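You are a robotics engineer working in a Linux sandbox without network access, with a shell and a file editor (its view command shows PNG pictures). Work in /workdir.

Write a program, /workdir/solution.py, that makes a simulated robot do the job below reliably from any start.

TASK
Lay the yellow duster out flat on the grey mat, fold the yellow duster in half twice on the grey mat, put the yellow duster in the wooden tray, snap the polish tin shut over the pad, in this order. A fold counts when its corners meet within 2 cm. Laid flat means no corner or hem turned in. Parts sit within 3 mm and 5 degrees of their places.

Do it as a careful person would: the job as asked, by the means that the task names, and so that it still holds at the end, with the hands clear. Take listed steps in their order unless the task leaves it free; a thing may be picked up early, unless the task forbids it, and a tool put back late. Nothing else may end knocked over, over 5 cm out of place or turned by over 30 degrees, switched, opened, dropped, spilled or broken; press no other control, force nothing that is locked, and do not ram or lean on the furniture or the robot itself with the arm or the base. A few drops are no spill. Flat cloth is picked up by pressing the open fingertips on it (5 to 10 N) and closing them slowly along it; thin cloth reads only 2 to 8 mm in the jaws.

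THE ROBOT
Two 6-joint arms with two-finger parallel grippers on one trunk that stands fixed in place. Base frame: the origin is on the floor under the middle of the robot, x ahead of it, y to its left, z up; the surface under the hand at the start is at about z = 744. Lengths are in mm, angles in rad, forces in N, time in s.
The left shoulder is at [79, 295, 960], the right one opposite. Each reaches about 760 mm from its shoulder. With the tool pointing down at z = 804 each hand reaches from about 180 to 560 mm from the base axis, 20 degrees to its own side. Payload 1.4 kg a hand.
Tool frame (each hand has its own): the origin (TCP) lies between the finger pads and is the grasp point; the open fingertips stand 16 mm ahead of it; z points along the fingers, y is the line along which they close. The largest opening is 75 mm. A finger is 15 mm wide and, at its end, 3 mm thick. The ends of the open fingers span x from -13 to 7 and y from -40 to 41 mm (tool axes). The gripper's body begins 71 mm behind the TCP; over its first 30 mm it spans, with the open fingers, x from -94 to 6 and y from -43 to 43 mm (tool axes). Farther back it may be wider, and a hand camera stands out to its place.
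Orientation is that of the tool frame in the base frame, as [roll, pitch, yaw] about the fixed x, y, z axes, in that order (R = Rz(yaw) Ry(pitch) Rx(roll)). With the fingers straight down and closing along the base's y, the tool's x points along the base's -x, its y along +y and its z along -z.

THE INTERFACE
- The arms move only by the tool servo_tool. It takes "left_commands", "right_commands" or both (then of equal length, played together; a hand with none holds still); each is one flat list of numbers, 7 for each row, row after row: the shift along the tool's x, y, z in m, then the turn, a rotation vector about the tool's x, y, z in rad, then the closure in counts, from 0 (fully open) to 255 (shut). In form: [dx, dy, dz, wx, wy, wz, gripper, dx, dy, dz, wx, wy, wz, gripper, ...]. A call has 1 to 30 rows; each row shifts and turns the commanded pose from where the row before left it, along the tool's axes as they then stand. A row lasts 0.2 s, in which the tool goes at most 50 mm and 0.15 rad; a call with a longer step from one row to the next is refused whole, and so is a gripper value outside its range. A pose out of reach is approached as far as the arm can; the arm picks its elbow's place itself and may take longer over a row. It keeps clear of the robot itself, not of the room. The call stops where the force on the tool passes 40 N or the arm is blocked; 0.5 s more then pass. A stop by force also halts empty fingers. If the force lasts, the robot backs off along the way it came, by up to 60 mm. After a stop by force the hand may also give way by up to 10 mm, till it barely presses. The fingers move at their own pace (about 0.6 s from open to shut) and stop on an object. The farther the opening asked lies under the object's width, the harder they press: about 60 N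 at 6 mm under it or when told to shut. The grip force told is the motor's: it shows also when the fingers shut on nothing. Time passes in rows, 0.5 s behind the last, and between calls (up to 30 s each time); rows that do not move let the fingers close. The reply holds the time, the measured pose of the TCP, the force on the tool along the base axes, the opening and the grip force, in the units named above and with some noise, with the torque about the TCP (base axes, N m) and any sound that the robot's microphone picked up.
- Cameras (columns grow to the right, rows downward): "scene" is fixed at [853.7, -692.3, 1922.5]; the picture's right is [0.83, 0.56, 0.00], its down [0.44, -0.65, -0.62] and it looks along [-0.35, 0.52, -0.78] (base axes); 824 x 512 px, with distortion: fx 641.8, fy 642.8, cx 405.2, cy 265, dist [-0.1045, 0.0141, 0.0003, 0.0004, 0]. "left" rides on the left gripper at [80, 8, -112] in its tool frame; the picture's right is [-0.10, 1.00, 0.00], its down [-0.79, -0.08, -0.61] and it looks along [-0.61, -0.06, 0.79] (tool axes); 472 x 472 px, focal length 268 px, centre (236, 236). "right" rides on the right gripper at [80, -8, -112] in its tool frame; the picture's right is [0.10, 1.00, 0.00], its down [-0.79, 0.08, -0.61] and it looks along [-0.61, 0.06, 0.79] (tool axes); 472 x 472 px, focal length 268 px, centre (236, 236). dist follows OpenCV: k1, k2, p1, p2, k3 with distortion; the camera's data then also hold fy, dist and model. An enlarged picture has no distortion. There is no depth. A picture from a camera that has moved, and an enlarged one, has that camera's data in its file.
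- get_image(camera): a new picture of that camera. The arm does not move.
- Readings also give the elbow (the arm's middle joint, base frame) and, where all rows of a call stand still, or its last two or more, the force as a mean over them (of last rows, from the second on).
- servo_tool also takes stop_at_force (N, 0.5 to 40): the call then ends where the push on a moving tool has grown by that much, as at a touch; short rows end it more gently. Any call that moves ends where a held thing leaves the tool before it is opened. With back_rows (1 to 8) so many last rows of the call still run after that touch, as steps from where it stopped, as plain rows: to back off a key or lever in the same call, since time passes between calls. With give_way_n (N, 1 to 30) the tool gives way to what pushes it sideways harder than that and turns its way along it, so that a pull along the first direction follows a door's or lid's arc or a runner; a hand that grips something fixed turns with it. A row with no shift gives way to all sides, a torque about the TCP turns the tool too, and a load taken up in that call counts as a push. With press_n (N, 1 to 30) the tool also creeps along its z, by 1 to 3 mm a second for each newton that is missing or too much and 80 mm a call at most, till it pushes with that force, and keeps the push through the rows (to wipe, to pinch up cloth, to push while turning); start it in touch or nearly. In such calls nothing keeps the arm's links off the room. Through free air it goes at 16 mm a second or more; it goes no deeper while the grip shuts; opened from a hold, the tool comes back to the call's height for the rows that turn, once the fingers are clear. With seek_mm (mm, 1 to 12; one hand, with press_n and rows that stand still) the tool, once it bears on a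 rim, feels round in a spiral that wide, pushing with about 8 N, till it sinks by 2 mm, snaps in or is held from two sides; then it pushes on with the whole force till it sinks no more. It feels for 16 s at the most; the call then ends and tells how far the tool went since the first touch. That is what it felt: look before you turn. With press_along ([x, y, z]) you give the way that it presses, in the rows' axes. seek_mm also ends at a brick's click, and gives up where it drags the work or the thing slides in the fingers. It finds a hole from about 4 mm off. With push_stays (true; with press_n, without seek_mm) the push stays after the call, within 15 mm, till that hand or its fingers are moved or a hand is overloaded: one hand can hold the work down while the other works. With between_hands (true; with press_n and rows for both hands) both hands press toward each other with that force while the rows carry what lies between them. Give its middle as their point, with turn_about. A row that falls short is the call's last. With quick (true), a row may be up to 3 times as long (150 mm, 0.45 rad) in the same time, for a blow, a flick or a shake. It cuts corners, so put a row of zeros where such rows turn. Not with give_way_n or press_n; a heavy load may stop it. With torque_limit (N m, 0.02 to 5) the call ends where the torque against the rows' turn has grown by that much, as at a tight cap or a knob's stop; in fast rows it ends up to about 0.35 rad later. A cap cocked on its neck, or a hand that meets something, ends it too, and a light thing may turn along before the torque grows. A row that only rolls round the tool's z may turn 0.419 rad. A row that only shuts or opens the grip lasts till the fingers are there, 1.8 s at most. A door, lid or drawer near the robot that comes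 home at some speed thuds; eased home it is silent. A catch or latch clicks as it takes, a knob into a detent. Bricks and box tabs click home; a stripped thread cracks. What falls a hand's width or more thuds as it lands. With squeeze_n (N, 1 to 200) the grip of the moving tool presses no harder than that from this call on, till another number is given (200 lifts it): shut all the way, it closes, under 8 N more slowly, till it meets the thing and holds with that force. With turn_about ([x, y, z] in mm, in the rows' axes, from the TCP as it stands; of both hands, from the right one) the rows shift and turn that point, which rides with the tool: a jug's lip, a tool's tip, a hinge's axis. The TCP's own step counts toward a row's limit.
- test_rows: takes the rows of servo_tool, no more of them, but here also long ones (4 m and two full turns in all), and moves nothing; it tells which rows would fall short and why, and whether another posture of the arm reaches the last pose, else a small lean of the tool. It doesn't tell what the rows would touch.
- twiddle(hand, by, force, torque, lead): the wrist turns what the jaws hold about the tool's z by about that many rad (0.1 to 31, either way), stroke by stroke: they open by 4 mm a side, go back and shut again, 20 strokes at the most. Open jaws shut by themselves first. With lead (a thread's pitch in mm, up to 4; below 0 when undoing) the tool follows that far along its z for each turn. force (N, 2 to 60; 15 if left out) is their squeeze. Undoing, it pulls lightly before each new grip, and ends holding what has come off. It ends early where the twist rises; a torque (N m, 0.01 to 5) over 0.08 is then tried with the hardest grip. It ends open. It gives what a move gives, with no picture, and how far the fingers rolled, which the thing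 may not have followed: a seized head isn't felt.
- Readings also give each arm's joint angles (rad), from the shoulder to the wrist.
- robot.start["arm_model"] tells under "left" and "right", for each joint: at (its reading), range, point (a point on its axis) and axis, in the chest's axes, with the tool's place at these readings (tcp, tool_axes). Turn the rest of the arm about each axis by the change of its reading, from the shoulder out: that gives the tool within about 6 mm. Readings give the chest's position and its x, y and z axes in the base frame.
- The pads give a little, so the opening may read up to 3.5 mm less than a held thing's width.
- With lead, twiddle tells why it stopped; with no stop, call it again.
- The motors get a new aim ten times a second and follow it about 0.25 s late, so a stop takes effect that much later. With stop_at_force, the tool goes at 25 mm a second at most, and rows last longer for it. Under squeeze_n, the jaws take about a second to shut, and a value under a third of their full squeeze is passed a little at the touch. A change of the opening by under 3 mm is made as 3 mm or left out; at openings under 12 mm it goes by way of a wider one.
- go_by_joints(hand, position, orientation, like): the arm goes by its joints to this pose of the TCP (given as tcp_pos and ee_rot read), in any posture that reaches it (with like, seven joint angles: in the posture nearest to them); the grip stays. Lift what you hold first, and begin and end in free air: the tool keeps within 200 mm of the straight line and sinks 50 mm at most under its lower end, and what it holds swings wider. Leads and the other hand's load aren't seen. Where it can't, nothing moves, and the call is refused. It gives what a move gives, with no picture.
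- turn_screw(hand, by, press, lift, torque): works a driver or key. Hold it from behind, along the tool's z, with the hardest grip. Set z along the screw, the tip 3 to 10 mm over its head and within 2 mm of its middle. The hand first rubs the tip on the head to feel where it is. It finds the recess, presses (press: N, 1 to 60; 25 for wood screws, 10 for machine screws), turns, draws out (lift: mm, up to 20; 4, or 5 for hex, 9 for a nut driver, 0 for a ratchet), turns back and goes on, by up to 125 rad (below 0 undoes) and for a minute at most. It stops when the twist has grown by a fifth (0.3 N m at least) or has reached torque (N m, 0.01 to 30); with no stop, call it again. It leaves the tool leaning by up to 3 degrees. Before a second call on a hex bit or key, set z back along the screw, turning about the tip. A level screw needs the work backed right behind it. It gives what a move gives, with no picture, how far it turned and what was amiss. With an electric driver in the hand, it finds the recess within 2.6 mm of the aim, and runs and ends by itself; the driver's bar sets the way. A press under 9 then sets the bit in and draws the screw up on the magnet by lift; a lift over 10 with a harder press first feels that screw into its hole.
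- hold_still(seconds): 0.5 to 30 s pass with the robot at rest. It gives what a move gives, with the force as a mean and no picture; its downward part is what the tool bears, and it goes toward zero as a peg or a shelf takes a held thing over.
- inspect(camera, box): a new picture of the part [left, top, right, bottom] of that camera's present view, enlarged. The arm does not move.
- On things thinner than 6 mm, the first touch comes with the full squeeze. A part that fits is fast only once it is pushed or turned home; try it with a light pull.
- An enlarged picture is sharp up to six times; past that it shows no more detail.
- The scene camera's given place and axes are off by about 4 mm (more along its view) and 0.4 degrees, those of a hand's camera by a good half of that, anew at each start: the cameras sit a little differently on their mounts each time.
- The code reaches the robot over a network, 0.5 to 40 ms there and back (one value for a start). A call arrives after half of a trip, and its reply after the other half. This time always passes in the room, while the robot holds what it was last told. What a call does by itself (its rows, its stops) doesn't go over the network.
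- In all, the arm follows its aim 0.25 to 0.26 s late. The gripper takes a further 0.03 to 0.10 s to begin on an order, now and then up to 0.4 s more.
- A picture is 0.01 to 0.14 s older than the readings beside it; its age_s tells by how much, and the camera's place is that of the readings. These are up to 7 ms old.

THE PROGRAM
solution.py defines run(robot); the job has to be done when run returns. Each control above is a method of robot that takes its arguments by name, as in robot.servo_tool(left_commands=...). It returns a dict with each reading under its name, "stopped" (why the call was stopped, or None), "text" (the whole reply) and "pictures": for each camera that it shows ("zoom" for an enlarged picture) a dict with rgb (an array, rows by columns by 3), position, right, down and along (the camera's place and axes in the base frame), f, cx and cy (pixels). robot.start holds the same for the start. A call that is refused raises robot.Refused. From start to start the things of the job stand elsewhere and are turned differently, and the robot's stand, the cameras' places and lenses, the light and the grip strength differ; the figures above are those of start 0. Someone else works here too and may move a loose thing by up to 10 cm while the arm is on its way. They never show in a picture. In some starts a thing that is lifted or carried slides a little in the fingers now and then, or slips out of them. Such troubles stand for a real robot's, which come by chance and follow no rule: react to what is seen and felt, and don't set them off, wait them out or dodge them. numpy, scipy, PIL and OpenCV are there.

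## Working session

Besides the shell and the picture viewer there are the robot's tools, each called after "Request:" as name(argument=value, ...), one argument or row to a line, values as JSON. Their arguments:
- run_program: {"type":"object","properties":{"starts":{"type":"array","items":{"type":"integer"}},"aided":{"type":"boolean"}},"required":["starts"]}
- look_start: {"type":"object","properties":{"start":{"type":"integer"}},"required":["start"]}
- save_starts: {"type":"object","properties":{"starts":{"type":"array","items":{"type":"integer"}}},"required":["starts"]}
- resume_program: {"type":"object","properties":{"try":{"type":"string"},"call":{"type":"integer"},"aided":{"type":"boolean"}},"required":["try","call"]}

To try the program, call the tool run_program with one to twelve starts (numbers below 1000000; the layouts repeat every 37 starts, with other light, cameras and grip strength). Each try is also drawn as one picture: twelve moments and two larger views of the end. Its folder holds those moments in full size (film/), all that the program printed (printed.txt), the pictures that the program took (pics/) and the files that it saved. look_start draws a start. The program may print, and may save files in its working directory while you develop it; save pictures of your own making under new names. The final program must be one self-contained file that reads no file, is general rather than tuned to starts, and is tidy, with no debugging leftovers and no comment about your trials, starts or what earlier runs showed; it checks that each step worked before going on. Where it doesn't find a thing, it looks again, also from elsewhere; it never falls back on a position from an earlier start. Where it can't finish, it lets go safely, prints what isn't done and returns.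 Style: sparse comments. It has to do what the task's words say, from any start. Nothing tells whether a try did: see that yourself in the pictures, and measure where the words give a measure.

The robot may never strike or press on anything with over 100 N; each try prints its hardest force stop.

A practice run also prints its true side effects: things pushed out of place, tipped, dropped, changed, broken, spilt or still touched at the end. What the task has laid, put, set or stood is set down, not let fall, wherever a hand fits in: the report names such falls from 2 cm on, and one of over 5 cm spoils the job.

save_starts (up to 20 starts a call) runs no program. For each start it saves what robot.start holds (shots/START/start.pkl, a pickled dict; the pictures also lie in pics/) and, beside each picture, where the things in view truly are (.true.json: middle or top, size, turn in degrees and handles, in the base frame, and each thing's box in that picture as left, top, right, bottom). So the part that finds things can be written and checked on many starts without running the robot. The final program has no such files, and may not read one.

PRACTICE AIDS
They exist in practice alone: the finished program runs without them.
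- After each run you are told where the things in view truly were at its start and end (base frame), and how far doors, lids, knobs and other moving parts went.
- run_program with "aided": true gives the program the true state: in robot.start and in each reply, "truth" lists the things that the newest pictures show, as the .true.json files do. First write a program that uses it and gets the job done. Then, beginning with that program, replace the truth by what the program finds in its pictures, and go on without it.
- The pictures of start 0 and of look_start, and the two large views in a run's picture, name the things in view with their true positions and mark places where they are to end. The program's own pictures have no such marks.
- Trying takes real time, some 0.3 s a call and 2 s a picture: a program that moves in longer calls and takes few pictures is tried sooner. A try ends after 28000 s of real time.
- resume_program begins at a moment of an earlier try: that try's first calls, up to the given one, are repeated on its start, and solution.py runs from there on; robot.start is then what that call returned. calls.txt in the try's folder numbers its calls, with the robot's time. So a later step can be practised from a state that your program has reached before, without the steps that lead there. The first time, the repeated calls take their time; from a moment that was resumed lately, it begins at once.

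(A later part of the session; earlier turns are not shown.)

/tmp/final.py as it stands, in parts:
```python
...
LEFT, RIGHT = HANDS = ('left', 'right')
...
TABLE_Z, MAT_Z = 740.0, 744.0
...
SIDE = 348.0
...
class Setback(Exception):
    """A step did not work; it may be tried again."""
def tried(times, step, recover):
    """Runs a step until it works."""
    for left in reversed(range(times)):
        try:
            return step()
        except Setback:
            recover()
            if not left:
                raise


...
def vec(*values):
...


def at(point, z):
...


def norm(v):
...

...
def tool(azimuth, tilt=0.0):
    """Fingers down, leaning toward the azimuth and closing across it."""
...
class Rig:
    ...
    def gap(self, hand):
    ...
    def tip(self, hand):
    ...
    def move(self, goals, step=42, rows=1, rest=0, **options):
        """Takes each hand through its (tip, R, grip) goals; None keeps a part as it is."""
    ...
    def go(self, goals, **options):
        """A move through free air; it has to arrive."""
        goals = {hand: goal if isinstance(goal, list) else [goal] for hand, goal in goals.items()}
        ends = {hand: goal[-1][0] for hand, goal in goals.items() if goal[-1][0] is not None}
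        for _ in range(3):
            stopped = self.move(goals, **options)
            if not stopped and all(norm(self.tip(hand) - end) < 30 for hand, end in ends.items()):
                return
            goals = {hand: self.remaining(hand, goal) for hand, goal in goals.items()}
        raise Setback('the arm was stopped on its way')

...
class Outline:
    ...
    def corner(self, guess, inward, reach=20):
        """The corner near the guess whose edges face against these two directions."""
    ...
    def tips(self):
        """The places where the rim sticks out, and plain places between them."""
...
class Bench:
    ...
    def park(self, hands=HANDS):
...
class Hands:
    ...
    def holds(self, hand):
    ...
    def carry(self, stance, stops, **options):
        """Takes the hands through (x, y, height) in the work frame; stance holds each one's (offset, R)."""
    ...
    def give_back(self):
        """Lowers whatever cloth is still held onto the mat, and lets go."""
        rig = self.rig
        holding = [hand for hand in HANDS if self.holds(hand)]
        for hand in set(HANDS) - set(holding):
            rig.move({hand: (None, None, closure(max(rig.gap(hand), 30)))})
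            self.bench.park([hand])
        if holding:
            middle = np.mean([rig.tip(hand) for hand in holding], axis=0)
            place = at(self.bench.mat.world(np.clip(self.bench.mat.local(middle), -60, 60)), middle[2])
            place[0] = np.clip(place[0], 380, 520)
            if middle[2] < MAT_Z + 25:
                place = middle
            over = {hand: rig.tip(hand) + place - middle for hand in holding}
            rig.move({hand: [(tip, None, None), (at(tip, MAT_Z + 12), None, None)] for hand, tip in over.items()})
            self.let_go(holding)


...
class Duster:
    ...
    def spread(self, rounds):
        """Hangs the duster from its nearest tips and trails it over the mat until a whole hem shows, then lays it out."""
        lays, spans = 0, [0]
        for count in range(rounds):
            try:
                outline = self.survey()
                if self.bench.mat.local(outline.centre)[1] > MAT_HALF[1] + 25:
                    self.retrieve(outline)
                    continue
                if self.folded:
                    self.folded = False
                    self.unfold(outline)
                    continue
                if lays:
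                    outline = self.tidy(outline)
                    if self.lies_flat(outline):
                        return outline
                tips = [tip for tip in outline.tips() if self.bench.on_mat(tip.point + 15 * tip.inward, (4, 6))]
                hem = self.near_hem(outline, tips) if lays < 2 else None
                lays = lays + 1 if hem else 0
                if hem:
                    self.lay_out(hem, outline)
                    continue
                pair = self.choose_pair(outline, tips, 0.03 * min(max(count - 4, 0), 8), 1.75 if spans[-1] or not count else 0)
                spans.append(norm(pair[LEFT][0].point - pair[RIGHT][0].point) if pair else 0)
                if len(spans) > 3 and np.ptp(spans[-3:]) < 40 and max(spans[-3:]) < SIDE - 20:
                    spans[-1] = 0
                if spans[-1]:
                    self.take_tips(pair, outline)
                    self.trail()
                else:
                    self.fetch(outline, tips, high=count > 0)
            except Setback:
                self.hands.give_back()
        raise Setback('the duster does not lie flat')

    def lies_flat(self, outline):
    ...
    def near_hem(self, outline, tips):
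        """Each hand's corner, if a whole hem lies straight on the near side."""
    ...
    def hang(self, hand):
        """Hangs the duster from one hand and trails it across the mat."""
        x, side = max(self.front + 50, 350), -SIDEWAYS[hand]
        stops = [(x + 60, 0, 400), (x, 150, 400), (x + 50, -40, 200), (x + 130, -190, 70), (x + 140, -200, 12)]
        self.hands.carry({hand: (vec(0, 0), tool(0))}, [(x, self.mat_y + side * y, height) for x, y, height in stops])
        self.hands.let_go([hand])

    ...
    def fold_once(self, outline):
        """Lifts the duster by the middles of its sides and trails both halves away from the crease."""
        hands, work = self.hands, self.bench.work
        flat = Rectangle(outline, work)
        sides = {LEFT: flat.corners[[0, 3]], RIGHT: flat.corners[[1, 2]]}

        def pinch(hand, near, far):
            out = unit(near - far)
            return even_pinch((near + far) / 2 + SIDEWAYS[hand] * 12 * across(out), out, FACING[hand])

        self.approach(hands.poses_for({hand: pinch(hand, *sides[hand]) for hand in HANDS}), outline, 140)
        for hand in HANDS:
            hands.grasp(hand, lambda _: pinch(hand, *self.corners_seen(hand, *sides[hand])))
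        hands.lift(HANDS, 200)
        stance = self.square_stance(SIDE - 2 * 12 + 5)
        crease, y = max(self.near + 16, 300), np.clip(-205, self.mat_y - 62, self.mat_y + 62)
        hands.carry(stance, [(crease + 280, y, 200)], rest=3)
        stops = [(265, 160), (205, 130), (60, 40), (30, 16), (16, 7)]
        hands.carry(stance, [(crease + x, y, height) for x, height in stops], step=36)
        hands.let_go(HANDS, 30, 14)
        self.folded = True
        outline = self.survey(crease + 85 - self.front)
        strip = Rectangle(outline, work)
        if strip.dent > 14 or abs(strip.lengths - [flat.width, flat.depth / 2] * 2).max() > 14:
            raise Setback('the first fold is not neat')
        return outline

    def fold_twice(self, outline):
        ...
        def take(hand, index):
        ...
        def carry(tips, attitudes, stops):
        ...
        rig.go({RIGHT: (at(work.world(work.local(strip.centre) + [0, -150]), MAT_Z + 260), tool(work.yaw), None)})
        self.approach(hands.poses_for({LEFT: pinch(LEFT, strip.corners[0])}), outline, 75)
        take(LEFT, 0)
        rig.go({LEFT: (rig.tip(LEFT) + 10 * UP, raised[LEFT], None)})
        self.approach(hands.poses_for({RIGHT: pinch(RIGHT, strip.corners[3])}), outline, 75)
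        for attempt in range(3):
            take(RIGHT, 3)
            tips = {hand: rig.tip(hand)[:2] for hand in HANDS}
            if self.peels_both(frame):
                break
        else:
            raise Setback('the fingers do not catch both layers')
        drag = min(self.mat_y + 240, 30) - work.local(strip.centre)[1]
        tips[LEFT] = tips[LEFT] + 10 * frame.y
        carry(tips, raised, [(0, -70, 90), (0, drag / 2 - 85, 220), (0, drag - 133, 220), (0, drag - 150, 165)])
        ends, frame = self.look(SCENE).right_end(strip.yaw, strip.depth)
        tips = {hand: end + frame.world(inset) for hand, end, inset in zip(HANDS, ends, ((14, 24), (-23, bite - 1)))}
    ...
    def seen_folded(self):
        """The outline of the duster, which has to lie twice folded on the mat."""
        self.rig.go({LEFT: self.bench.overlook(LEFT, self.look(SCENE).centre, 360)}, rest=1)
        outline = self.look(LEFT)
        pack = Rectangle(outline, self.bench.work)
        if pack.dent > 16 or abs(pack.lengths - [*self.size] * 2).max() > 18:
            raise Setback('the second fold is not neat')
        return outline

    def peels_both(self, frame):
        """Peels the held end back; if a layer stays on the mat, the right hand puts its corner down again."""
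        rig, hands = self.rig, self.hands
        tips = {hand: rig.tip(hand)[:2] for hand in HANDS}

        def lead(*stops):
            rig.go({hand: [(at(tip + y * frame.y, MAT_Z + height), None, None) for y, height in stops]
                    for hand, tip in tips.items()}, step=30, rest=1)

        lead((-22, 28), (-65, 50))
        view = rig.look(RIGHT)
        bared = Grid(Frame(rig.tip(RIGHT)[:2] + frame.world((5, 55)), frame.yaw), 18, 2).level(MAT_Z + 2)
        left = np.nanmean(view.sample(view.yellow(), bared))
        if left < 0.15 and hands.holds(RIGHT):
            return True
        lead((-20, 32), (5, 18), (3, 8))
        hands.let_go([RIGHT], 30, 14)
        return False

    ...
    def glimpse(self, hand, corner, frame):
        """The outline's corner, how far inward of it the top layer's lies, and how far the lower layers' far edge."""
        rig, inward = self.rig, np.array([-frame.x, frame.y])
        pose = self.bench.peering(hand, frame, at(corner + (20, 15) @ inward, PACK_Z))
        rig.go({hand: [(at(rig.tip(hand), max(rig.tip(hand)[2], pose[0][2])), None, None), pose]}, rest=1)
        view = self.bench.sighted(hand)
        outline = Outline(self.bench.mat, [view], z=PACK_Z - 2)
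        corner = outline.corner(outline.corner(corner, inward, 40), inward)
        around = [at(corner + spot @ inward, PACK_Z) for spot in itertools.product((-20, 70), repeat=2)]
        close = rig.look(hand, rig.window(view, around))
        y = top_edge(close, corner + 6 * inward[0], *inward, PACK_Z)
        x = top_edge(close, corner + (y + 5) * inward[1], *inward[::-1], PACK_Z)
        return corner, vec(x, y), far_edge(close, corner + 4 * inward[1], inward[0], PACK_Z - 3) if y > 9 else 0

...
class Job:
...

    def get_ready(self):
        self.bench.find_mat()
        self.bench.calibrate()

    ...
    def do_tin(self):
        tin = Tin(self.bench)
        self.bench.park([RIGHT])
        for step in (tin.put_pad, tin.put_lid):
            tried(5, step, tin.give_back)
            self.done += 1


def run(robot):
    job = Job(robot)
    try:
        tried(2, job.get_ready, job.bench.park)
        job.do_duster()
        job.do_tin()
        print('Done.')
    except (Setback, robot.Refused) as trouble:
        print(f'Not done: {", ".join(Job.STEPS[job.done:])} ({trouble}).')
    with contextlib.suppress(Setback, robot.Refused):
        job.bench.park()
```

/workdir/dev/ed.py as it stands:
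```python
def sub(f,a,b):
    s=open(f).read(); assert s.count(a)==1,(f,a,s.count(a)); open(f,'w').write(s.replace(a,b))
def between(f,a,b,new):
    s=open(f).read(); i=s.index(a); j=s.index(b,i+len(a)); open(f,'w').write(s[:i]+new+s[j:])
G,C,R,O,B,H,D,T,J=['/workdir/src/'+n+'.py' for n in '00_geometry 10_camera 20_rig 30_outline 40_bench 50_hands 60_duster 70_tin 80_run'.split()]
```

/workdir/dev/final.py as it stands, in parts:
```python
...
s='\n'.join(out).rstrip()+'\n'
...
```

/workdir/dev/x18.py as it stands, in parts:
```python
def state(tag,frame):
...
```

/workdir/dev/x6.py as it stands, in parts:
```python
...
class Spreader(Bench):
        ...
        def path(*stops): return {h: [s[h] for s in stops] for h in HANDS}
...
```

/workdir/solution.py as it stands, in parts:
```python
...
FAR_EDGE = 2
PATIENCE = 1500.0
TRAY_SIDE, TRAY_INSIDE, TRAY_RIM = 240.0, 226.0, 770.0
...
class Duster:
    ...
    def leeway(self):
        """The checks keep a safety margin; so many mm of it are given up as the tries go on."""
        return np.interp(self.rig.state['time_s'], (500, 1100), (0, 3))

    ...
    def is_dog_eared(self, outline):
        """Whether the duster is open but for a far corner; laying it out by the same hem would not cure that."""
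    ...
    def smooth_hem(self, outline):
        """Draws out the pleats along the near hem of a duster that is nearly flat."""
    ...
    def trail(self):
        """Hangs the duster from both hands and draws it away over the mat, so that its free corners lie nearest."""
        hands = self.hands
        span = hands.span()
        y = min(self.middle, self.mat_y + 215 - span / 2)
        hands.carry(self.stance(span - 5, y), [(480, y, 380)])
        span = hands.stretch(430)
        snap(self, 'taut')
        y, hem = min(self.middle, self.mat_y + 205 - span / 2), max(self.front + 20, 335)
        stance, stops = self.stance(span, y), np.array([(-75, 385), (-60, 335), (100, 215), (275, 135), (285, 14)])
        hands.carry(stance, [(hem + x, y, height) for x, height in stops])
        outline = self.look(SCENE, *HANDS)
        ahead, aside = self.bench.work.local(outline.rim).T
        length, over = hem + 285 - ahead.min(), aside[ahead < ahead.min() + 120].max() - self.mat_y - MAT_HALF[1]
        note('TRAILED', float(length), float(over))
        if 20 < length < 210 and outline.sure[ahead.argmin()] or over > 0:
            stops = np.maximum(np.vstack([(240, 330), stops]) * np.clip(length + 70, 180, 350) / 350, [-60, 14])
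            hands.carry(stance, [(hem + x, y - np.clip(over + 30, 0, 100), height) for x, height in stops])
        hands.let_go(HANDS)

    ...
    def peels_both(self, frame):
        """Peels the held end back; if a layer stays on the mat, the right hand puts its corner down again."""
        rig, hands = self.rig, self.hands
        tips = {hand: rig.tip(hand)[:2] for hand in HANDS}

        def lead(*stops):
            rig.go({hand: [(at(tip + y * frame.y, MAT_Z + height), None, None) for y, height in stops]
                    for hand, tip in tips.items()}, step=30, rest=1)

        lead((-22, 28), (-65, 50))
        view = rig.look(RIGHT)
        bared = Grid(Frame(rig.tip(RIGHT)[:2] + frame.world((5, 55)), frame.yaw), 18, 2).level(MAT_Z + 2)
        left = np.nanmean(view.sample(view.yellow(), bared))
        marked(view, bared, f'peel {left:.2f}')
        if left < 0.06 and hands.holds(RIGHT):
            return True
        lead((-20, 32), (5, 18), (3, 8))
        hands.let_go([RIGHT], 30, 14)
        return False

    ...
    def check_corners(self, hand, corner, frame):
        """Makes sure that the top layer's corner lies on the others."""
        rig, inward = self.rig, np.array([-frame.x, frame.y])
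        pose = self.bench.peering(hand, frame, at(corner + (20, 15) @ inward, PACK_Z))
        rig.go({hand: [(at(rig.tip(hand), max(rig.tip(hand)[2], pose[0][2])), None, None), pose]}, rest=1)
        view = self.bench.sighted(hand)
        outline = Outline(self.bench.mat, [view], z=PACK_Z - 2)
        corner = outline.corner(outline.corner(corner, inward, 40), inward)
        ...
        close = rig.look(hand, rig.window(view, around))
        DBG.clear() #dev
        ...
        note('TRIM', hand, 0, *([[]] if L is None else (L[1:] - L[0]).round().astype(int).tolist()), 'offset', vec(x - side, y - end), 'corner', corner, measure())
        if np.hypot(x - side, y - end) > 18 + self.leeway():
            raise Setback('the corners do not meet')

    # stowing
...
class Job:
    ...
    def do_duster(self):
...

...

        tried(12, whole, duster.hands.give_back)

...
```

```bash
cd /workdir && cat src/70_tin.py; cat src/10_camera.py; cat dev/final.py
```

```text
# ---------------------------------------------------------------- the polish tin

class Round:
    """An upright round thing; its colour shows on its top and as far as the skirt reaches down from it."""

    def __init__(self, name, radius, height, colour, skirt=0):
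        self.name, self.radius, self.height, self.colour, self.skirt = name, radius, height, colour, skirt

    def match(self, view, guess, top, reach, cell, band):
        """The place within reach of the guess where the thing's outline shows best, and how well (at most 1)."""
        eye = view.position
        shrink = (eye[2] - top) / (eye[2] - top + self.skirt)
        foot = (eye[:2] - guess) * (1 - shrink)
        small = Grid(Frame((0, 0), 0), cell * np.ceil((self.radius + norm(foot) + band) / cell), cell)
        beyond = np.min([np.linalg.norm(small.points - share * foot, axis=2) - self.radius * (1 + share * (shrink - 1))
                         for share in np.linspace(0, 1, 7)], axis=0)
        kernel = (np.clip(-beyond / cell, -0.5, 0.5) * (abs(beyond) < band)).astype(np.float32)
        kernel /= 2 * np.where(kernel > 0, kernel[kernel > 0].sum(), -kernel[kernel < 0].sum())
        grid = Grid(Frame(guess, 0), reach + small.ticks[-1], cell)
        signs = np.where(view.hidden & ~self.colour(view), 0, 2.0 * self.colour(view) - 1)
        score = cv2.matchTemplate(np.nan_to_num(view.sample(signs, grid.level(top))), kernel, cv2.TM_CCORR)
        _, best, _, cells = cv2.minMaxLoc(score)
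        return grid.place(np.add(cells, len(kernel) // 2)), best

    def locate(self, view, guess, foot=TABLE_Z, reach=120):
        """The thing's centre, and how well it shows there."""
        top = foot + self.height
        centre, _ = self.match(view, guess, top, reach, 2, 14)
        centre, _ = self.match(view, centre, top, 10, 1, 8)
        note('  locate', self.name, *self.match(view, centre, top, 4, 0.25, 5))
        return self.match(view, centre, top, 4, 0.25, 5)


POLISH_LEVEL, SHUT_LEVEL = 26, 35
PAD = Round('pad', 18.3, 17, View.cream, 4)
PAD_IN_TIN = Round('pad', 18.3, POLISH_LEVEL + 17, View.cream, 4)
HELD_PAD = Round('pad', 17.5, 17, lambda view: view.cream(-0.35), 15)
LID = Round('lid', 27.8, 13, View.crimson, 13)
TIN = Round('tin', 24.6, 46, View.inside_tin)


class Tin:
    """Putting the pad into the tin and the lid on it, with the left hand."""

    def __init__(self, bench):
        self.bench, self.rig = bench, bench.rig
        self.sag, self.taken_from, self.holds_tried = 0.0, None, []

    def find(self, *things):
        """Where these things stand."""
        bench, rig = self.bench, self.rig
        best = {thing: (None, 0.28) for thing in things}
        for spot, height in (((-170, 410), 420), ((-90, 480), 380), ((-150, 250), 380), ((60, 450), 440), ((0, 100), 440)):
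            rig.go({LEFT: bench.overlook(LEFT, bench.mat.world(spot), height)}, rest=1)
            view = rig.look(LEFT)
            keep(self, 'over', view)
            for thing in things:
                best[thing] = max(best[thing], thing.locate(view, bench.mat.world(spot), reach=260), key=lambda found: found[1])
            if all(score > 0.55 for _, score in best.values()):
                break
        for thing, (place, _) in best.items():
            if place is None:
                raise Setback(f'the {thing.name} is not in sight')
        return [place for place, _ in best.values()]

    def orientation(self, place, goal, opening):
        """A hold that suits both places and leaves the fingers the most room beside the first."""
        rig = self.rig
        view = rig.look(LEFT)
        taken = ~(view.green() | view.grey())

        def crowding(azimuth):
            spots = [at(Frame(place, azimuth).world((ahead, side * (opening / 2 + out))), TABLE_Z + 14)
                     for ahead in (-8, 3, 14) for side in (-1, 1) for out in (0, 5, 10, 20)]
            return np.nanmean(np.r_[view.sample(taken, np.array([spots]))[0], 0])

        def repeats(azimuth):
            return sum(norm(place - spot) < 15 and abs(azimuth - old) < 0.35 for spot, old in self.holds_tried)

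        costs = {azimuth: 8 * crowding(azimuth) + 0.4 * abs(azimuth - bearing(LEFT, place)) + repeats(azimuth)
                 for azimuth in np.arange(-1.9, 1.9, 0.1)}
        options = itertools.product(costs, np.arange(-0.4, 0.75, 0.1), (0, 10))
        for azimuth, tilt, leeway in sorted(options, key=lambda o: costs[o[0]] + 4 * abs(o[1]) + o[2]):
            R = tool(azimuth, tilt)
            if all(rig.fits(LEFT, tip, R, leeway=leeway) for point in (place, goal)
                   for tip in (at(point, TABLE_Z), at(point, TABLE_Z + 85), self.beside(point, TABLE_Z + 108, R))):
                note('orientation', azimuth, tilt, leeway)
                self.holds_tried.append((place, azimuth))
                return R
        raise Setback('the tin or its parts are out of reach')

    def beside(self, place, z, R):
        """Where the fingertips, and what they hold, do not hide the place from the hand's camera."""
        return at(place + unit(-R[:2, 0]) * max(45 + 100 * R[2, 0], 0), z)

    def close_look(self, thing, place, R, foot=TABLE_Z):
        """Hovers beside the thing until it is seen to stay where it is."""
        rig = self.rig
        for _ in range(4):
            over = self.beside(place, max(foot + thing.height + 62, TABLE_Z + 85), R)
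            if not rig.fits(LEFT, over, R, 0, 14):
                break
            rig.go({LEFT: (over, R, None)}, rest=1)
            view = rig.look(LEFT)
            keep(self, thing.name, view)
            before, (place, score) = place, thing.locate(view, place, foot)
            if score < 0.45:
                break
            if norm(place - before) < 15:
                return place, view
        raise Setback(f'the {thing.name} is not where it was')

    def pick(self, thing, place, R, opening, rise, squeeze):
        """Takes a thing from the table; tells where its foot's middle lies from the fingertips."""
        rig = self.rig
        rig.move({LEFT: (None, None, closure(opening))})
        place, _ = self.close_look(thing, place, R)
        rig.go({LEFT: [(at(place, TABLE_Z + 60), R, None), (at(place, TABLE_Z + 26), R, None)]}, step=30)
        rig.settle({LEFT: (at(place, TABLE_Z + 8), R, None)}, 1)
        table = self.bench.touch(LEFT)
        note('touch', thing.name, rig.tip(LEFT), rig.force(LEFT), place)
        if table > TABLE_Z + 7:
            raise Setback(f'the fingers do not get round the {thing.name}')
        rig.settle({LEFT: (at(place, table + rise), R, None)}, 1)
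        rig.move({LEFT: (None, None, SHUT)}, rows=2, squeeze_n=squeeze)
        self.sag, self.taken_from = table - TABLE_Z, rig.pose(LEFT)
        self.confirm(thing)
        note('held', thing.name, rig.gap(LEFT), at(place, table) - rig.tip(LEFT))
        return at(place, table) - rig.tip(LEFT)

    def confirm(self, thing):
        if not -14 < self.rig.gap(LEFT) - 2 * thing.radius < 6:
            raise Setback(f'the {thing.name} is not in the fingers')

    def in_hand(self, thing, offset, view):
        """How far the held thing is seen from the offset at which it was taken, in the tool's axes."""
        tip, R = self.rig.pose(LEFT)
        centre, score = thing.locate(view, (tip + offset)[:2], (tip + offset)[2], 24)
        return at(centre - (tip + offset)[:2], 0) @ R * (score > 0.25)

    def bring_over(self, thing, offset, tin, R, level):
        """Brings the held thing's foot over the tin, to this level."""
        for height in (TIN.height + 18, level):
            self.rig.settle({LEFT: (at(tin, TABLE_Z + self.sag + height) - offset, R, None)}, 0.7)
        self.confirm(thing)

    def release(self, gap):
        """Opens and rises; fingers that meet something as they open are eased first."""
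        rig = self.rig
        rig.move({LEFT: (None, None, closure(gap))}, rows=2)
        if rig.gap(LEFT) < gap - 4:
            rig.move({LEFT: (None, None, closure(rig.gap(LEFT) - 4))}, rows=2)
        rig.go({LEFT: (rig.tip(LEFT) + 50 * UP, None, None)}, step=22)
        self.taken_from = None

    def put_pad(self):
        """Lets the pad go in the tin's mouth, which is too narrow for the fingers to open in."""
        rig = self.rig
        pad, tin = self.find(PAD, TIN)
        R = self.orientation(pad, tin, 58)
        if norm(pad - tin) > 30:
            offset = self.pick(PAD, pad, R, 58, 8, 10)
            rig.go({LEFT: (at(rig.tip(LEFT), TABLE_Z + 85), R, None)}, step=30)
            tin, view = self.close_look(TIN, tin, R)
            self.confirm(PAD)
            offset += at(R @ (self.in_hand(HELD_PAD, offset, view) / 2 - [1.3, 0, 0]), 0)
            self.bring_over(PAD, offset, tin, R, TIN.height + 4.5 + offset[2])
            note('PAD down', rig.tip(LEFT), rig.force(LEFT), lidstate(R, 'round pad'))
            under, score = TIN.locate(rig.look(LEFT), tin, reach=20)
            if score < 0.25 or norm(under - tin) > 9:
                raise Setback('the tin is not under the pad')
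            self.release(50)
        tin, view = self.close_look(TIN, tin, R)
        pad, score = PAD_IN_TIN.locate(view, tin, reach=30)
        note('PAD in', lidstate(R, 'round pad'), score)
        if score < 0.5 or norm(pad - tin) > 10:
            raise Setback('the pad does not lie in the tin')

    def put_lid(self):
        rig = self.rig
        lid, tin = self.find(LID, PAD_IN_TIN)
        R = self.orientation(lid, tin, FULL_GAP)
        offset = self.pick(LID, lid, R, FULL_GAP, 2, 200)
        seen = self.in_hand(LID, offset, rig.look(LEFT))
        rig.go({LEFT: (at(rig.tip(LEFT), TABLE_Z + 85), R, None)}, step=30)
        tin, view = self.close_look(TIN, tin, R)
        self.confirm(LID)
        note('in hand', seen, self.in_hand(LID, offset, view))
        if norm(self.in_hand(LID, offset, view) - seen) > 3.5:
            raise Setback('the lid has slid in the fingers')
        offset += at(R @ [0.6, seen[1] / 2, 0], 0)
        self.bring_over(LID, offset, tin, R, TIN.height + 5)
        note('LID over', rig.tip(LEFT), lidstate(R))
        for force in (6, 13, 20):
            self.bench.press(LEFT, rows=7, force=force)
            level = rig.tip(LEFT)[2] + offset[2] - self.sag - TABLE_Z
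            note('LID', force, 'level', float(level), rig.force(LEFT), lidstate(R))
            if level < SHUT_LEVEL + 3:
                break
        if not SHUT_LEVEL - 8 < level < SHUT_LEVEL + 6:
            raise Setback('the lid does not go onto the tin')
        self.release(FULL_GAP)
        self.press_home(tin, R)

    def press_home(self, tin, R):
        """Presses on the lid's middle; its height tells whether it is home."""
        rig = self.rig
        lid, _ = self.close_look(LID, tin, R, TABLE_Z + SHUT_LEVEL)
        top = TABLE_Z + self.sag + SHUT_LEVEL + LID.height
        rig.go({LEFT: (at(lid, top + 40), R, closure(24))}, step=30)
        rig.settle({LEFT: (at(lid, top + 12), R, None)}, 1)
        self.bench.touch(LEFT)
        self.bench.press(LEFT, rows=8, force=30)
        proud = rig.tip(LEFT)[2] - top
        note('LID pressed', float(proud), rig.force(LEFT), lidstate(R))
        rig.go({LEFT: (at(lid, top + 70), R, None)}, step=25)
        if not -11 < proud < -0.5:
            raise Setback('the lid does not sit on the tin')

    def give_back(self):
        """Sets down whatever is still held where it was taken from."""
        rig = self.rig
        if self.taken_from and rig.gap(LEFT) > 15:
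            tip, R = self.taken_from
            high = max(rig.tip(LEFT)[2], TABLE_Z + 85 * (norm((tip - rig.tip(LEFT))[:2]) > 10))
            rig.go({LEFT: [(at(rig.tip(LEFT), high), None, None), (at(tip, high), R, None), (tip + 14 * UP, R, None)]}, step=30)
            self.bench.touch(LEFT, 5)
            self.release(min(rig.gap(LEFT) + 24, FULL_GAP))
        self.taken_from = None
        rig.move({LEFT: (at(rig.tip(LEFT), max(rig.tip(LEFT)[2], 860)), None, None)})
        self.bench.park([LEFT])


# ---------------------------------------------------------------- pictures

class View:
    """A picture with its camera."""

    def __init__(self, picture):
        self.rgb = picture['rgb']
        self.position = np.array(picture['position'], float)
        self.axes = np.array([picture['right'], picture['down'], picture['along']], float)
        self.focal = vec(picture['f'], picture.get('fy', picture['f']))
        self.centre = vec(picture['cx'], picture['cy']) - 0.5
        self.dist = list(picture.get('dist', (0, 0)))[:2]
        self.hidden = np.zeros(self.rgb.shape[:2], bool)
        logs = np.log(cv2.GaussianBlur(self.rgb.astype(np.float32), (0, 0), 0.8) + 4)
        self.red, self.blue, self.light = logs[..., 0] - logs[..., 1], logs[..., 2] - logs[..., 1], logs[..., 1]

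    def moved(self, rotation, pivot, shift):
        other = object.__new__(View)
        other.__dict__.update(self.__dict__)
        other.position = pivot + rotation @ (self.position - pivot) + shift
        other.axes = self.axes @ rotation.T
        return other

    def stretch(self, flat):
        r2 = np.minimum((flat ** 2).sum(-1, keepdims=True), 2)
        return 1 + self.dist[0] * r2 + self.dist[1] * r2 ** 2

    def project(self, points):
        local = (np.asarray(points, float) - self.position) @ self.axes.T
        flat = local[..., :2] / np.maximum(local[..., 2:], 1)
        return flat * self.stretch(flat) * self.focal + self.centre

    def sample(self, image, points):
        """The image's values where a grid of points appears; nan outside the picture."""
        pixels = np.clip(self.project(points), -9, 9999).astype(np.float32)
        return cv2.remap(image.astype(np.float32), pixels, None, cv2.INTER_LINEAR, borderValue=np.nan)

    def hide(self, points, margin):
        """Marks the convex body with these corners as standing in the way."""
        depth = (points - self.position) @ self.axes[2] - 10
        front, back = points[depth > 0], points[depth <= 0]
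        if len(front):
            share = depth[depth > 0][:, None] / (depth[depth > 0][:, None] - depth[depth <= 0])
            cut = front[:, None] + share[..., None] * (back - front[:, None])
            hull = cv2.convexHull(np.round(self.project(np.vstack([front, *cut]))).astype(np.int32))
            body = np.zeros(self.hidden.shape, np.uint8)
            cv2.fillConvexPoly(body, hull, 1)
            self.hidden |= grown(body, margin)

    def yellow(self):
        return (self.blue < -0.33) & (self.red < -0.55 * self.blue) & (self.red > -0.02)

    def green(self):
        return (self.red < -0.11) & (self.blue < -0.03)

    def grey(self):
        return (abs(self.red) < 0.13) & (self.blue > -0.06) & (self.blue < 0.25)

    def wooden(self):
        return (self.red > 0.22) & (self.red > -0.65 * self.blue) & (self.red < -2 * self.blue)

    def crimson(self):
        return (self.red > 0.3) & (self.red > -2 * self.blue)

    def shine(self):
        """How much lighter each place is than the table top."""
        green = self.green()
        return self.light - np.median(self.light[green] if green.any() else self.light)

    def cream(self, least=0.4):
        return (self.red > -0.08) & (self.red < 0.22) & (self.blue > -0.33) & (self.blue < -0.01) & (self.shine() > least)

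    def inside_tin(self):
        return self.yellow() | self.cream() | (self.shine() < -0.8) & ~self.green() & ~self.crimson()


def disc(radius):
    return cv2.getStructuringElement(cv2.MORPH_ELLIPSE, (2 * int(radius) + 1,) * 2)


def grown(mask, radius):
    return cv2.dilate(mask.astype(np.uint8), disc(radius)) > 0


def shrunk(mask, radius):
    return cv2.erode(mask.astype(np.uint8), disc(radius)) > 0


def largest(mask):
    count, labels, stats, _ = cv2.connectedComponentsWithStats(mask.astype(np.uint8))
    return labels == 1 + np.argmax(stats[1:, cv2.CC_STAT_AREA]) if count > 1 else mask


class Grid:
    """A square top view of the table; columns run along the frame's x, rows along its y."""

    def __init__(self, frame, half, cell):
        self.frame, self.cell = frame, cell
        self.ticks = np.arange(-half, half + cell / 2, cell)
        self.points = frame.world(np.dstack(np.meshgrid(self.ticks, self.ticks)))

    def level(self, z):
        return np.dstack([self.points, np.full(self.points.shape[:2], z)])

    def place(self, cells):
        return self.frame.world(self.ticks[0] + self.cell * np.asarray(cells, float))


def box_mean(image, half, cell):
    return cv2.blur(image, tuple(2 * int(round(h / cell)) + 1 for h in half), borderType=cv2.BORDER_CONSTANT)


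def rough_mat(view):
    """The grey rectangle that the green table top surrounds."""
    cell, ring = 6, 36
    green = grown(shrunk(view.green(), 3), 3)
    table = np.zeros(green.shape, np.uint8)
    if green.any():
        cv2.fillConvexPoly(table, cv2.convexHull(cv2.findNonZero(green.astype(np.uint8))), 1)
    grey = (view.grey() | view.yellow()) & (table > 0)
    share = np.prod(MAT_HALF) / np.prod(MAT_HALF + ring)
    best = (-np.inf, None)
    for yaw in np.radians(np.arange(-60, 31, 3)):
        grid = Grid(Frame((480, -100), yaw), 700, cell)
        is_green, is_grey = (np.nan_to_num(view.sample(m, grid.level(MAT_Z))) for m in (green, grey))
        inside = box_mean(is_green, MAT_HALF, cell)
        around = (box_mean(is_green, MAT_HALF + ring, cell) - share * inside) / (1 - share)
        score = around - 3 * inside + 2 * box_mean(is_grey, MAT_HALF, cell)
        row, column = np.unravel_index(np.argmax(score), score.shape)
        if score[row, column] > best[0]:
            best = (score[row, column], Frame(grid.place((column, row)), yaw))
    return best[1]


def mat_rim(mat, eye):
    """Points along the mat's outline as it appears from the eye, and their outward directions."""
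    points, normals = [], []
    for axis, sign in itertools.product((0, 1), (-1, 1)):
        normal = sign * (mat.x, mat.y)[axis]
        middle = mat.origin + normal * MAT_HALF[axis]
        z = TABLE_Z if (eye[:2] - middle) @ normal > 0 else MAT_Z
        for step in np.linspace(-1, 1, 39) * (MAT_HALF[1 - axis] - 8):
            points.append(at(middle + step * across(normal), z))
            normals.append(at(normal, 0))
    return np.array(points), np.array(normals)


def match_rim(view, mat, reach):
    """Seeks the step from grey to green within reach (px) of the mat's expected outline."""
    points, normals = mat_rim(mat, view.position)
    pixels = view.project(points)
    along = view.project(points + np.cross(UP, normals)) - pixels
    out = along[:, ::-1] * [1, -1] / (np.linalg.norm(along, axis=1, keepdims=True) + 1e-9)
    out *= np.sign(((view.project(points + normals) - pixels) * out).sum(1))[:, None]
    steps = np.arange(-reach - 3, reach + 3.1, 0.5)
    probes = pixels[:, None] + out[:, None] * steps[:, None]

    def read(image, outside=np.nan):
        return map_coordinates(image.astype(np.float32), [probes[..., 1], probes[..., 0]], order=1, cval=outside)

    tint, light = read(view.red + view.blue), read(view.light)
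    fits = (read(view.grey() & ~view.hidden)[:, :-12] > 0.5) & (read(view.green())[:, 12:] > 0.5)
    fits &= light[:, :-12] > light[:, 12:] - 0.1
    drop = np.where(fits, (tint[:, :-4] - tint[:, 4:])[:, 4:-4], 0)
    peak = drop.max(1, keepdims=True)
    weight = np.clip(drop - 0.6 * peak, 0, None) * (abs(np.arange(drop.shape[1]) - drop.argmax(1)[:, None]) < 5)
    shift = (weight * steps[6:-6]).sum(1) / (weight.sum(1) + 1e-9)
    good = (peak[:, 0] > 0.1) & ((points - view.position) @ view.axes[2] > 30)
    return good, (pixels + out * shift[:, None])[good], out[good]


def fit_to_rim(model, spread, reaches, noise):
    """Finds the parameters at which each (view, mat) of model(parameters) shows the rim where it is expected."""
    guess = np.zeros(len(spread))
    for reach in reaches:
        matches = [match_rim(view, mat, reach) for view, mat in model(guess * spread)]
        scale = max(reach / 6, noise)

        def misfit(x):
            errors = np.concatenate([((view.project(mat_rim(mat, view.position)[0][good]) - pixels) * out).sum(1)
                                     for (view, mat), (good, pixels, out) in zip(model(x * spread), matches)])
            return np.r_[np.sign(errors) * np.sqrt(np.log1p((errors / scale) ** 2)) / 2, x]

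        result = least_squares(misfit, guess, max_nfev=15)
        guess = result.x
    return guess * spread, int((abs(result.fun[:-len(spread)]) < 0.5).sum())


import glob,re,ast,sys
src=''.join(open(f).read() for f in sorted(glob.glob('/workdir/src/*.py')))
hooks='note|show|snap|keep|keeps|layers|peek|closeup|marked|corner_shots|released|blunted|zoomed|fault'
out=[l for l in src.split('\n') if not l.rstrip().endswith('#dev') and not re.match(r'\s*(%s)\('%hooks,l)]
s='\n'.join(out).rstrip()+'\n'
tree=ast.parse(s)
import builtins
defined=set(dir(builtins))
for n in ast.walk(tree):
    if isinstance(n,(ast.FunctionDef,ast.ClassDef)): defined.add(n.name)
    elif isinstance(n,ast.Name) and isinstance(n.ctx,ast.Store): defined.add(n.id)
    elif isinstance(n,ast.arg): defined.add(n.arg)
    elif isinstance(n,ast.alias): defined.add((n.asname or n.name).split('.')[0])
    elif isinstance(n,ast.ExceptHandler) and n.name: defined.add(n.name)
loads={n.id for n in ast.walk(tree) if isinstance(n,ast.Name) and isinstance(n.ctx,ast.Load)}
attrs={n.attr for n in ast.walk(tree) if isinstance(n,ast.Attribute) and isinstance(n.ctx,ast.Load)}
print('undefined',loads-defined)
print('unused',sorted(x for x in defined-set(dir(builtins))-loads-attrs if not x.startswith('_') and x!='run'))
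print('unused attrs',{n.attr for n in ast.walk(tree) if isinstance(n,ast.Attribute) and isinstance(n.ctx,ast.Store)}-attrs)
for f in ast.walk(tree):
    if isinstance(f,ast.FunctionDef):
        st={n.id for n in ast.walk(f) if isinstance(n,ast.Name) and isinstance(n.ctx,ast.Store)}|{a.arg for a in f.args.args}
        ld={n.id for n in ast.walk(f) if isinstance(n,ast.Name) and isinstance(n.ctx,ast.Load)}
        if st-ld-{'_','self'}: print(' in',f.name,st-ld-{'_','self'})
print(len(s.split('\n')),'lines; long',[i+1 for i,l in enumerate(s.split('\n')) if len(l)>130])
open(sys.argv[1] if len(sys.argv)>1 else '/workdir/solution.py','w').write(s)
```

```bash
cd /workdir && cat > dev/e80.py <<'EOF'
import sys; sys.path.insert(0,'dev')
from ed import *
sub(G,"""            recover()
            if not left:""","""            with contextlib.suppress(Setback):
                recover()
            if not left:""")
sub(H,"""            self.bench.park([hand])
        if holding:""","""            with contextlib.suppress(Setback):
                self.bench.park([hand])
        if holding:""")
sub(H,"""            rig.move({hand: [(tip, None, None), (at(tip, MAT_Z + 12), None, None)] for hand, tip in over.items()})
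""","""            for tips in (over, {hand: rig.tip(hand) for hand in holding}):
                with contextlib.suppress(Setback):
                    rig.move({hand: [(tip, None, None), (at(tip, MAT_Z + 12), None, None)] for hand, tip in tips.items()})
                    break
""")
sub(D,"max(self.near + 16, 300)","max(self.near + 16, 325)")
between(D,"        corner = outline.corner(outline.corner(corner, inward, 40), inward)\n","        around = ","""        expected, corner = corner, outline.corner(outline.corner(corner, inward, 40), inward)
""")
sub(D,"""        if np.hypot(x - side, y - end) > 18 + self.leeway():
            raise Setback('the corners do not meet')
""","""        apart = np.maximum((x - side, y - end), inward @ (expected - corner))
        if norm(apart) > 18 + self.leeway():
            raise Setback(f'the corners lie {apart[0]:.0f} by {apart[1]:.0f} mm apart')
""")
sub(D,'"""Makes sure that the top layer\'s corner lies on the others."""','"""Makes sure that the top layer\'s corner neither falls short of the others nor overhangs them."""')
sub(D,"""        for _ in range(3):
            take(RIGHT, 3)""","""        for thickest in (4.6, 4.6, 8):
            take(RIGHT, 3)""")
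sub(D,"if self.peels_both(frame):","if self.peels_both(frame, thickest):")
sub(D,"def peels_both(self, frame):","def peels_both(self, frame, thickest):")
sub(D,'"""Peels the held end back; if a layer stays on the mat, the right hand puts its corner down again."""','"""Peels the held end back; the right hand lets go again if a layer stays behind or its hold is bunched."""')
sub(D,"if left < 0.06 and hands.holds(RIGHT):","if left < 0.06 and hands.holds(RIGHT) and rig.gap(RIGHT) <= thickest:")
sub(D,"""        if 20 < length < 210 and outline.sure[ahead.argmin()] or over > 0:""","""        length += 0 if outline.sure[ahead.argmin()] else 25
        if 20 < length < 215 or over > 0:""")
sub(D,"""        lays, spans = 0, [0]
        for count in range(40):""","""        lays, ears, area, spans = 0, 0, 0, [0]
        for count in range(60):""")
sub(D,"""                if lays:
                    if self.is_dog_eared(outline):
                        lays = 2
                    else:
                        outline = self.smooth_hem(outline)
                        if self.lies_flat(outline):
                            return outline
""","""                eared = lays > 0 and self.is_dog_eared(outline)
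                if lays and not eared:
                    outline = self.smooth_hem(outline)
                    if self.lies_flat(outline):
                        return outline
""")
sub(D,"hem = self.near_hem(outline, tips) if lays < 2 else None\n                lays = lays + 1 if hem else 0\n","hem = self.near_hem(outline, tips) if lays < 2 and not eared else None\n                lays, ears = lays + 1 if hem else 0, ears + eared\n")
sub(D,"""                if len(spans) > 3 and np.ptp(spans[-3:]) < 40 and max(spans[-3:]) < SIDE - 20:
                    spans[-1] = 0
""","""                alike = len(spans) > 3 and np.ptp(spans[-3:]) < 40 and max(spans[-3:]) < SIDE - 20
                if alike and outline.area < area + 0.08 * SIDE ** 2 or eared and ears % 2 == 0:
                    spans[-1] = 0
                area = outline.area
""")
sub(D,"(500, 1100), (0, 3))","(900, 2700), (0, 3))")
sub(D,"PATIENCE = 1500.0","PATIENCE = 1150.0")
sub(D,"""        self.hands.carry({hand: (vec(0, 0), tool(0))}, [(x, self.mat_y + side * y, height) for x, y, height in stops])
""","""        stops = [(x, side * min(side * self.mat_y + y, 215), height) for x, y, height in stops]
        self.hands.carry({hand: (vec(0, 0), tool(0))}, stops)
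""")
sub(D,"""            raise Setback('the first fold is not neat')""","""            raise Setback(f'the first fold is not neat: its edges are {strip.lengths.round()} mm long')""")
sub(D,"""            raise Setback('the second fold is not neat')""","""            raise Setback(f'the second fold is not neat: its edges are {pack.lengths.round()} mm long')""")
sub(J,"""    def get_ready(self):""","""    def finished(self):
        print(f'Finished {self.STEPS[self.done]} after {self.bench.rig.state["time_s"]:.0f} s.')
        self.done += 1

    def get_ready(self):""")
for n in '123': sub(J,"            self.done = %s\n"%n,"            self.finished()\n")
sub(J,"""            tried(5, step, tin.give_back)
            self.done += 1""","""            tried(5, step, tin.give_back)
            self.finished()""")
sub(J,"        print('Done.')\n","")
sub(J,"tried(12, whole","tried(16, whole")
EOF
python3 dev/e80.py && python3 dev/final.py && python3 - <<'EOF'
import numpy as np
for side,mat_y in((-1,-225),(1,-225),(-1,-75),(1,-75)):
    print(side,mat_y,[side*min(side*mat_y+y,215) for y in (0,150,-40,-190,-200)],[mat_y+side*y for y in (0,150,-40,-190,-200)])
EOF
grep -n "def hang" -A8 solution.py; python3 -c "import solution"
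```

```text
undefined set()
unused []
unused attrs set()
2008 lines; long []
-1 -225 [-215, -215, -185, -35, -25] [-225, -375, -185, -35, -25]
1 -225 [-225, -75, -265, -415, -425] [-225, -75, -265, -415, -425]
-1 -75 [-75, -215, -35, 115, 125] [-75, -225, -35, 115, 125]
1 -75 [-75, 75, -115, -265, -275] [-75, 75, -115, -265, -275]
1440:    def hang(self, hand):
1441-        """Hangs the duster from one hand and trails it across the mat."""
1442-        x, side = max(self.front + 50, 350), -SIDEWAYS[hand]
1443-        stops = [(x + 60, 0, 400), (x, 150, 400), (x + 50, -40, 200), (x + 130, -190, 70), (x + 140, -200, 12)]
1444-        stops = [(x, side * min(side * self.mat_y + y, 215), height) for x, y, height in stops]
1445-        self.hands.carry({hand: (vec(0, 0), tool(0))}, stops)
1446-        self.hands.let_go([hand])
1447-
1448-    def unfold(self, outline):
```

```bash
cd /workdir && cp -r src src_080 && cp solution.py dev/solution_080.py
```

```text
(no output)
```

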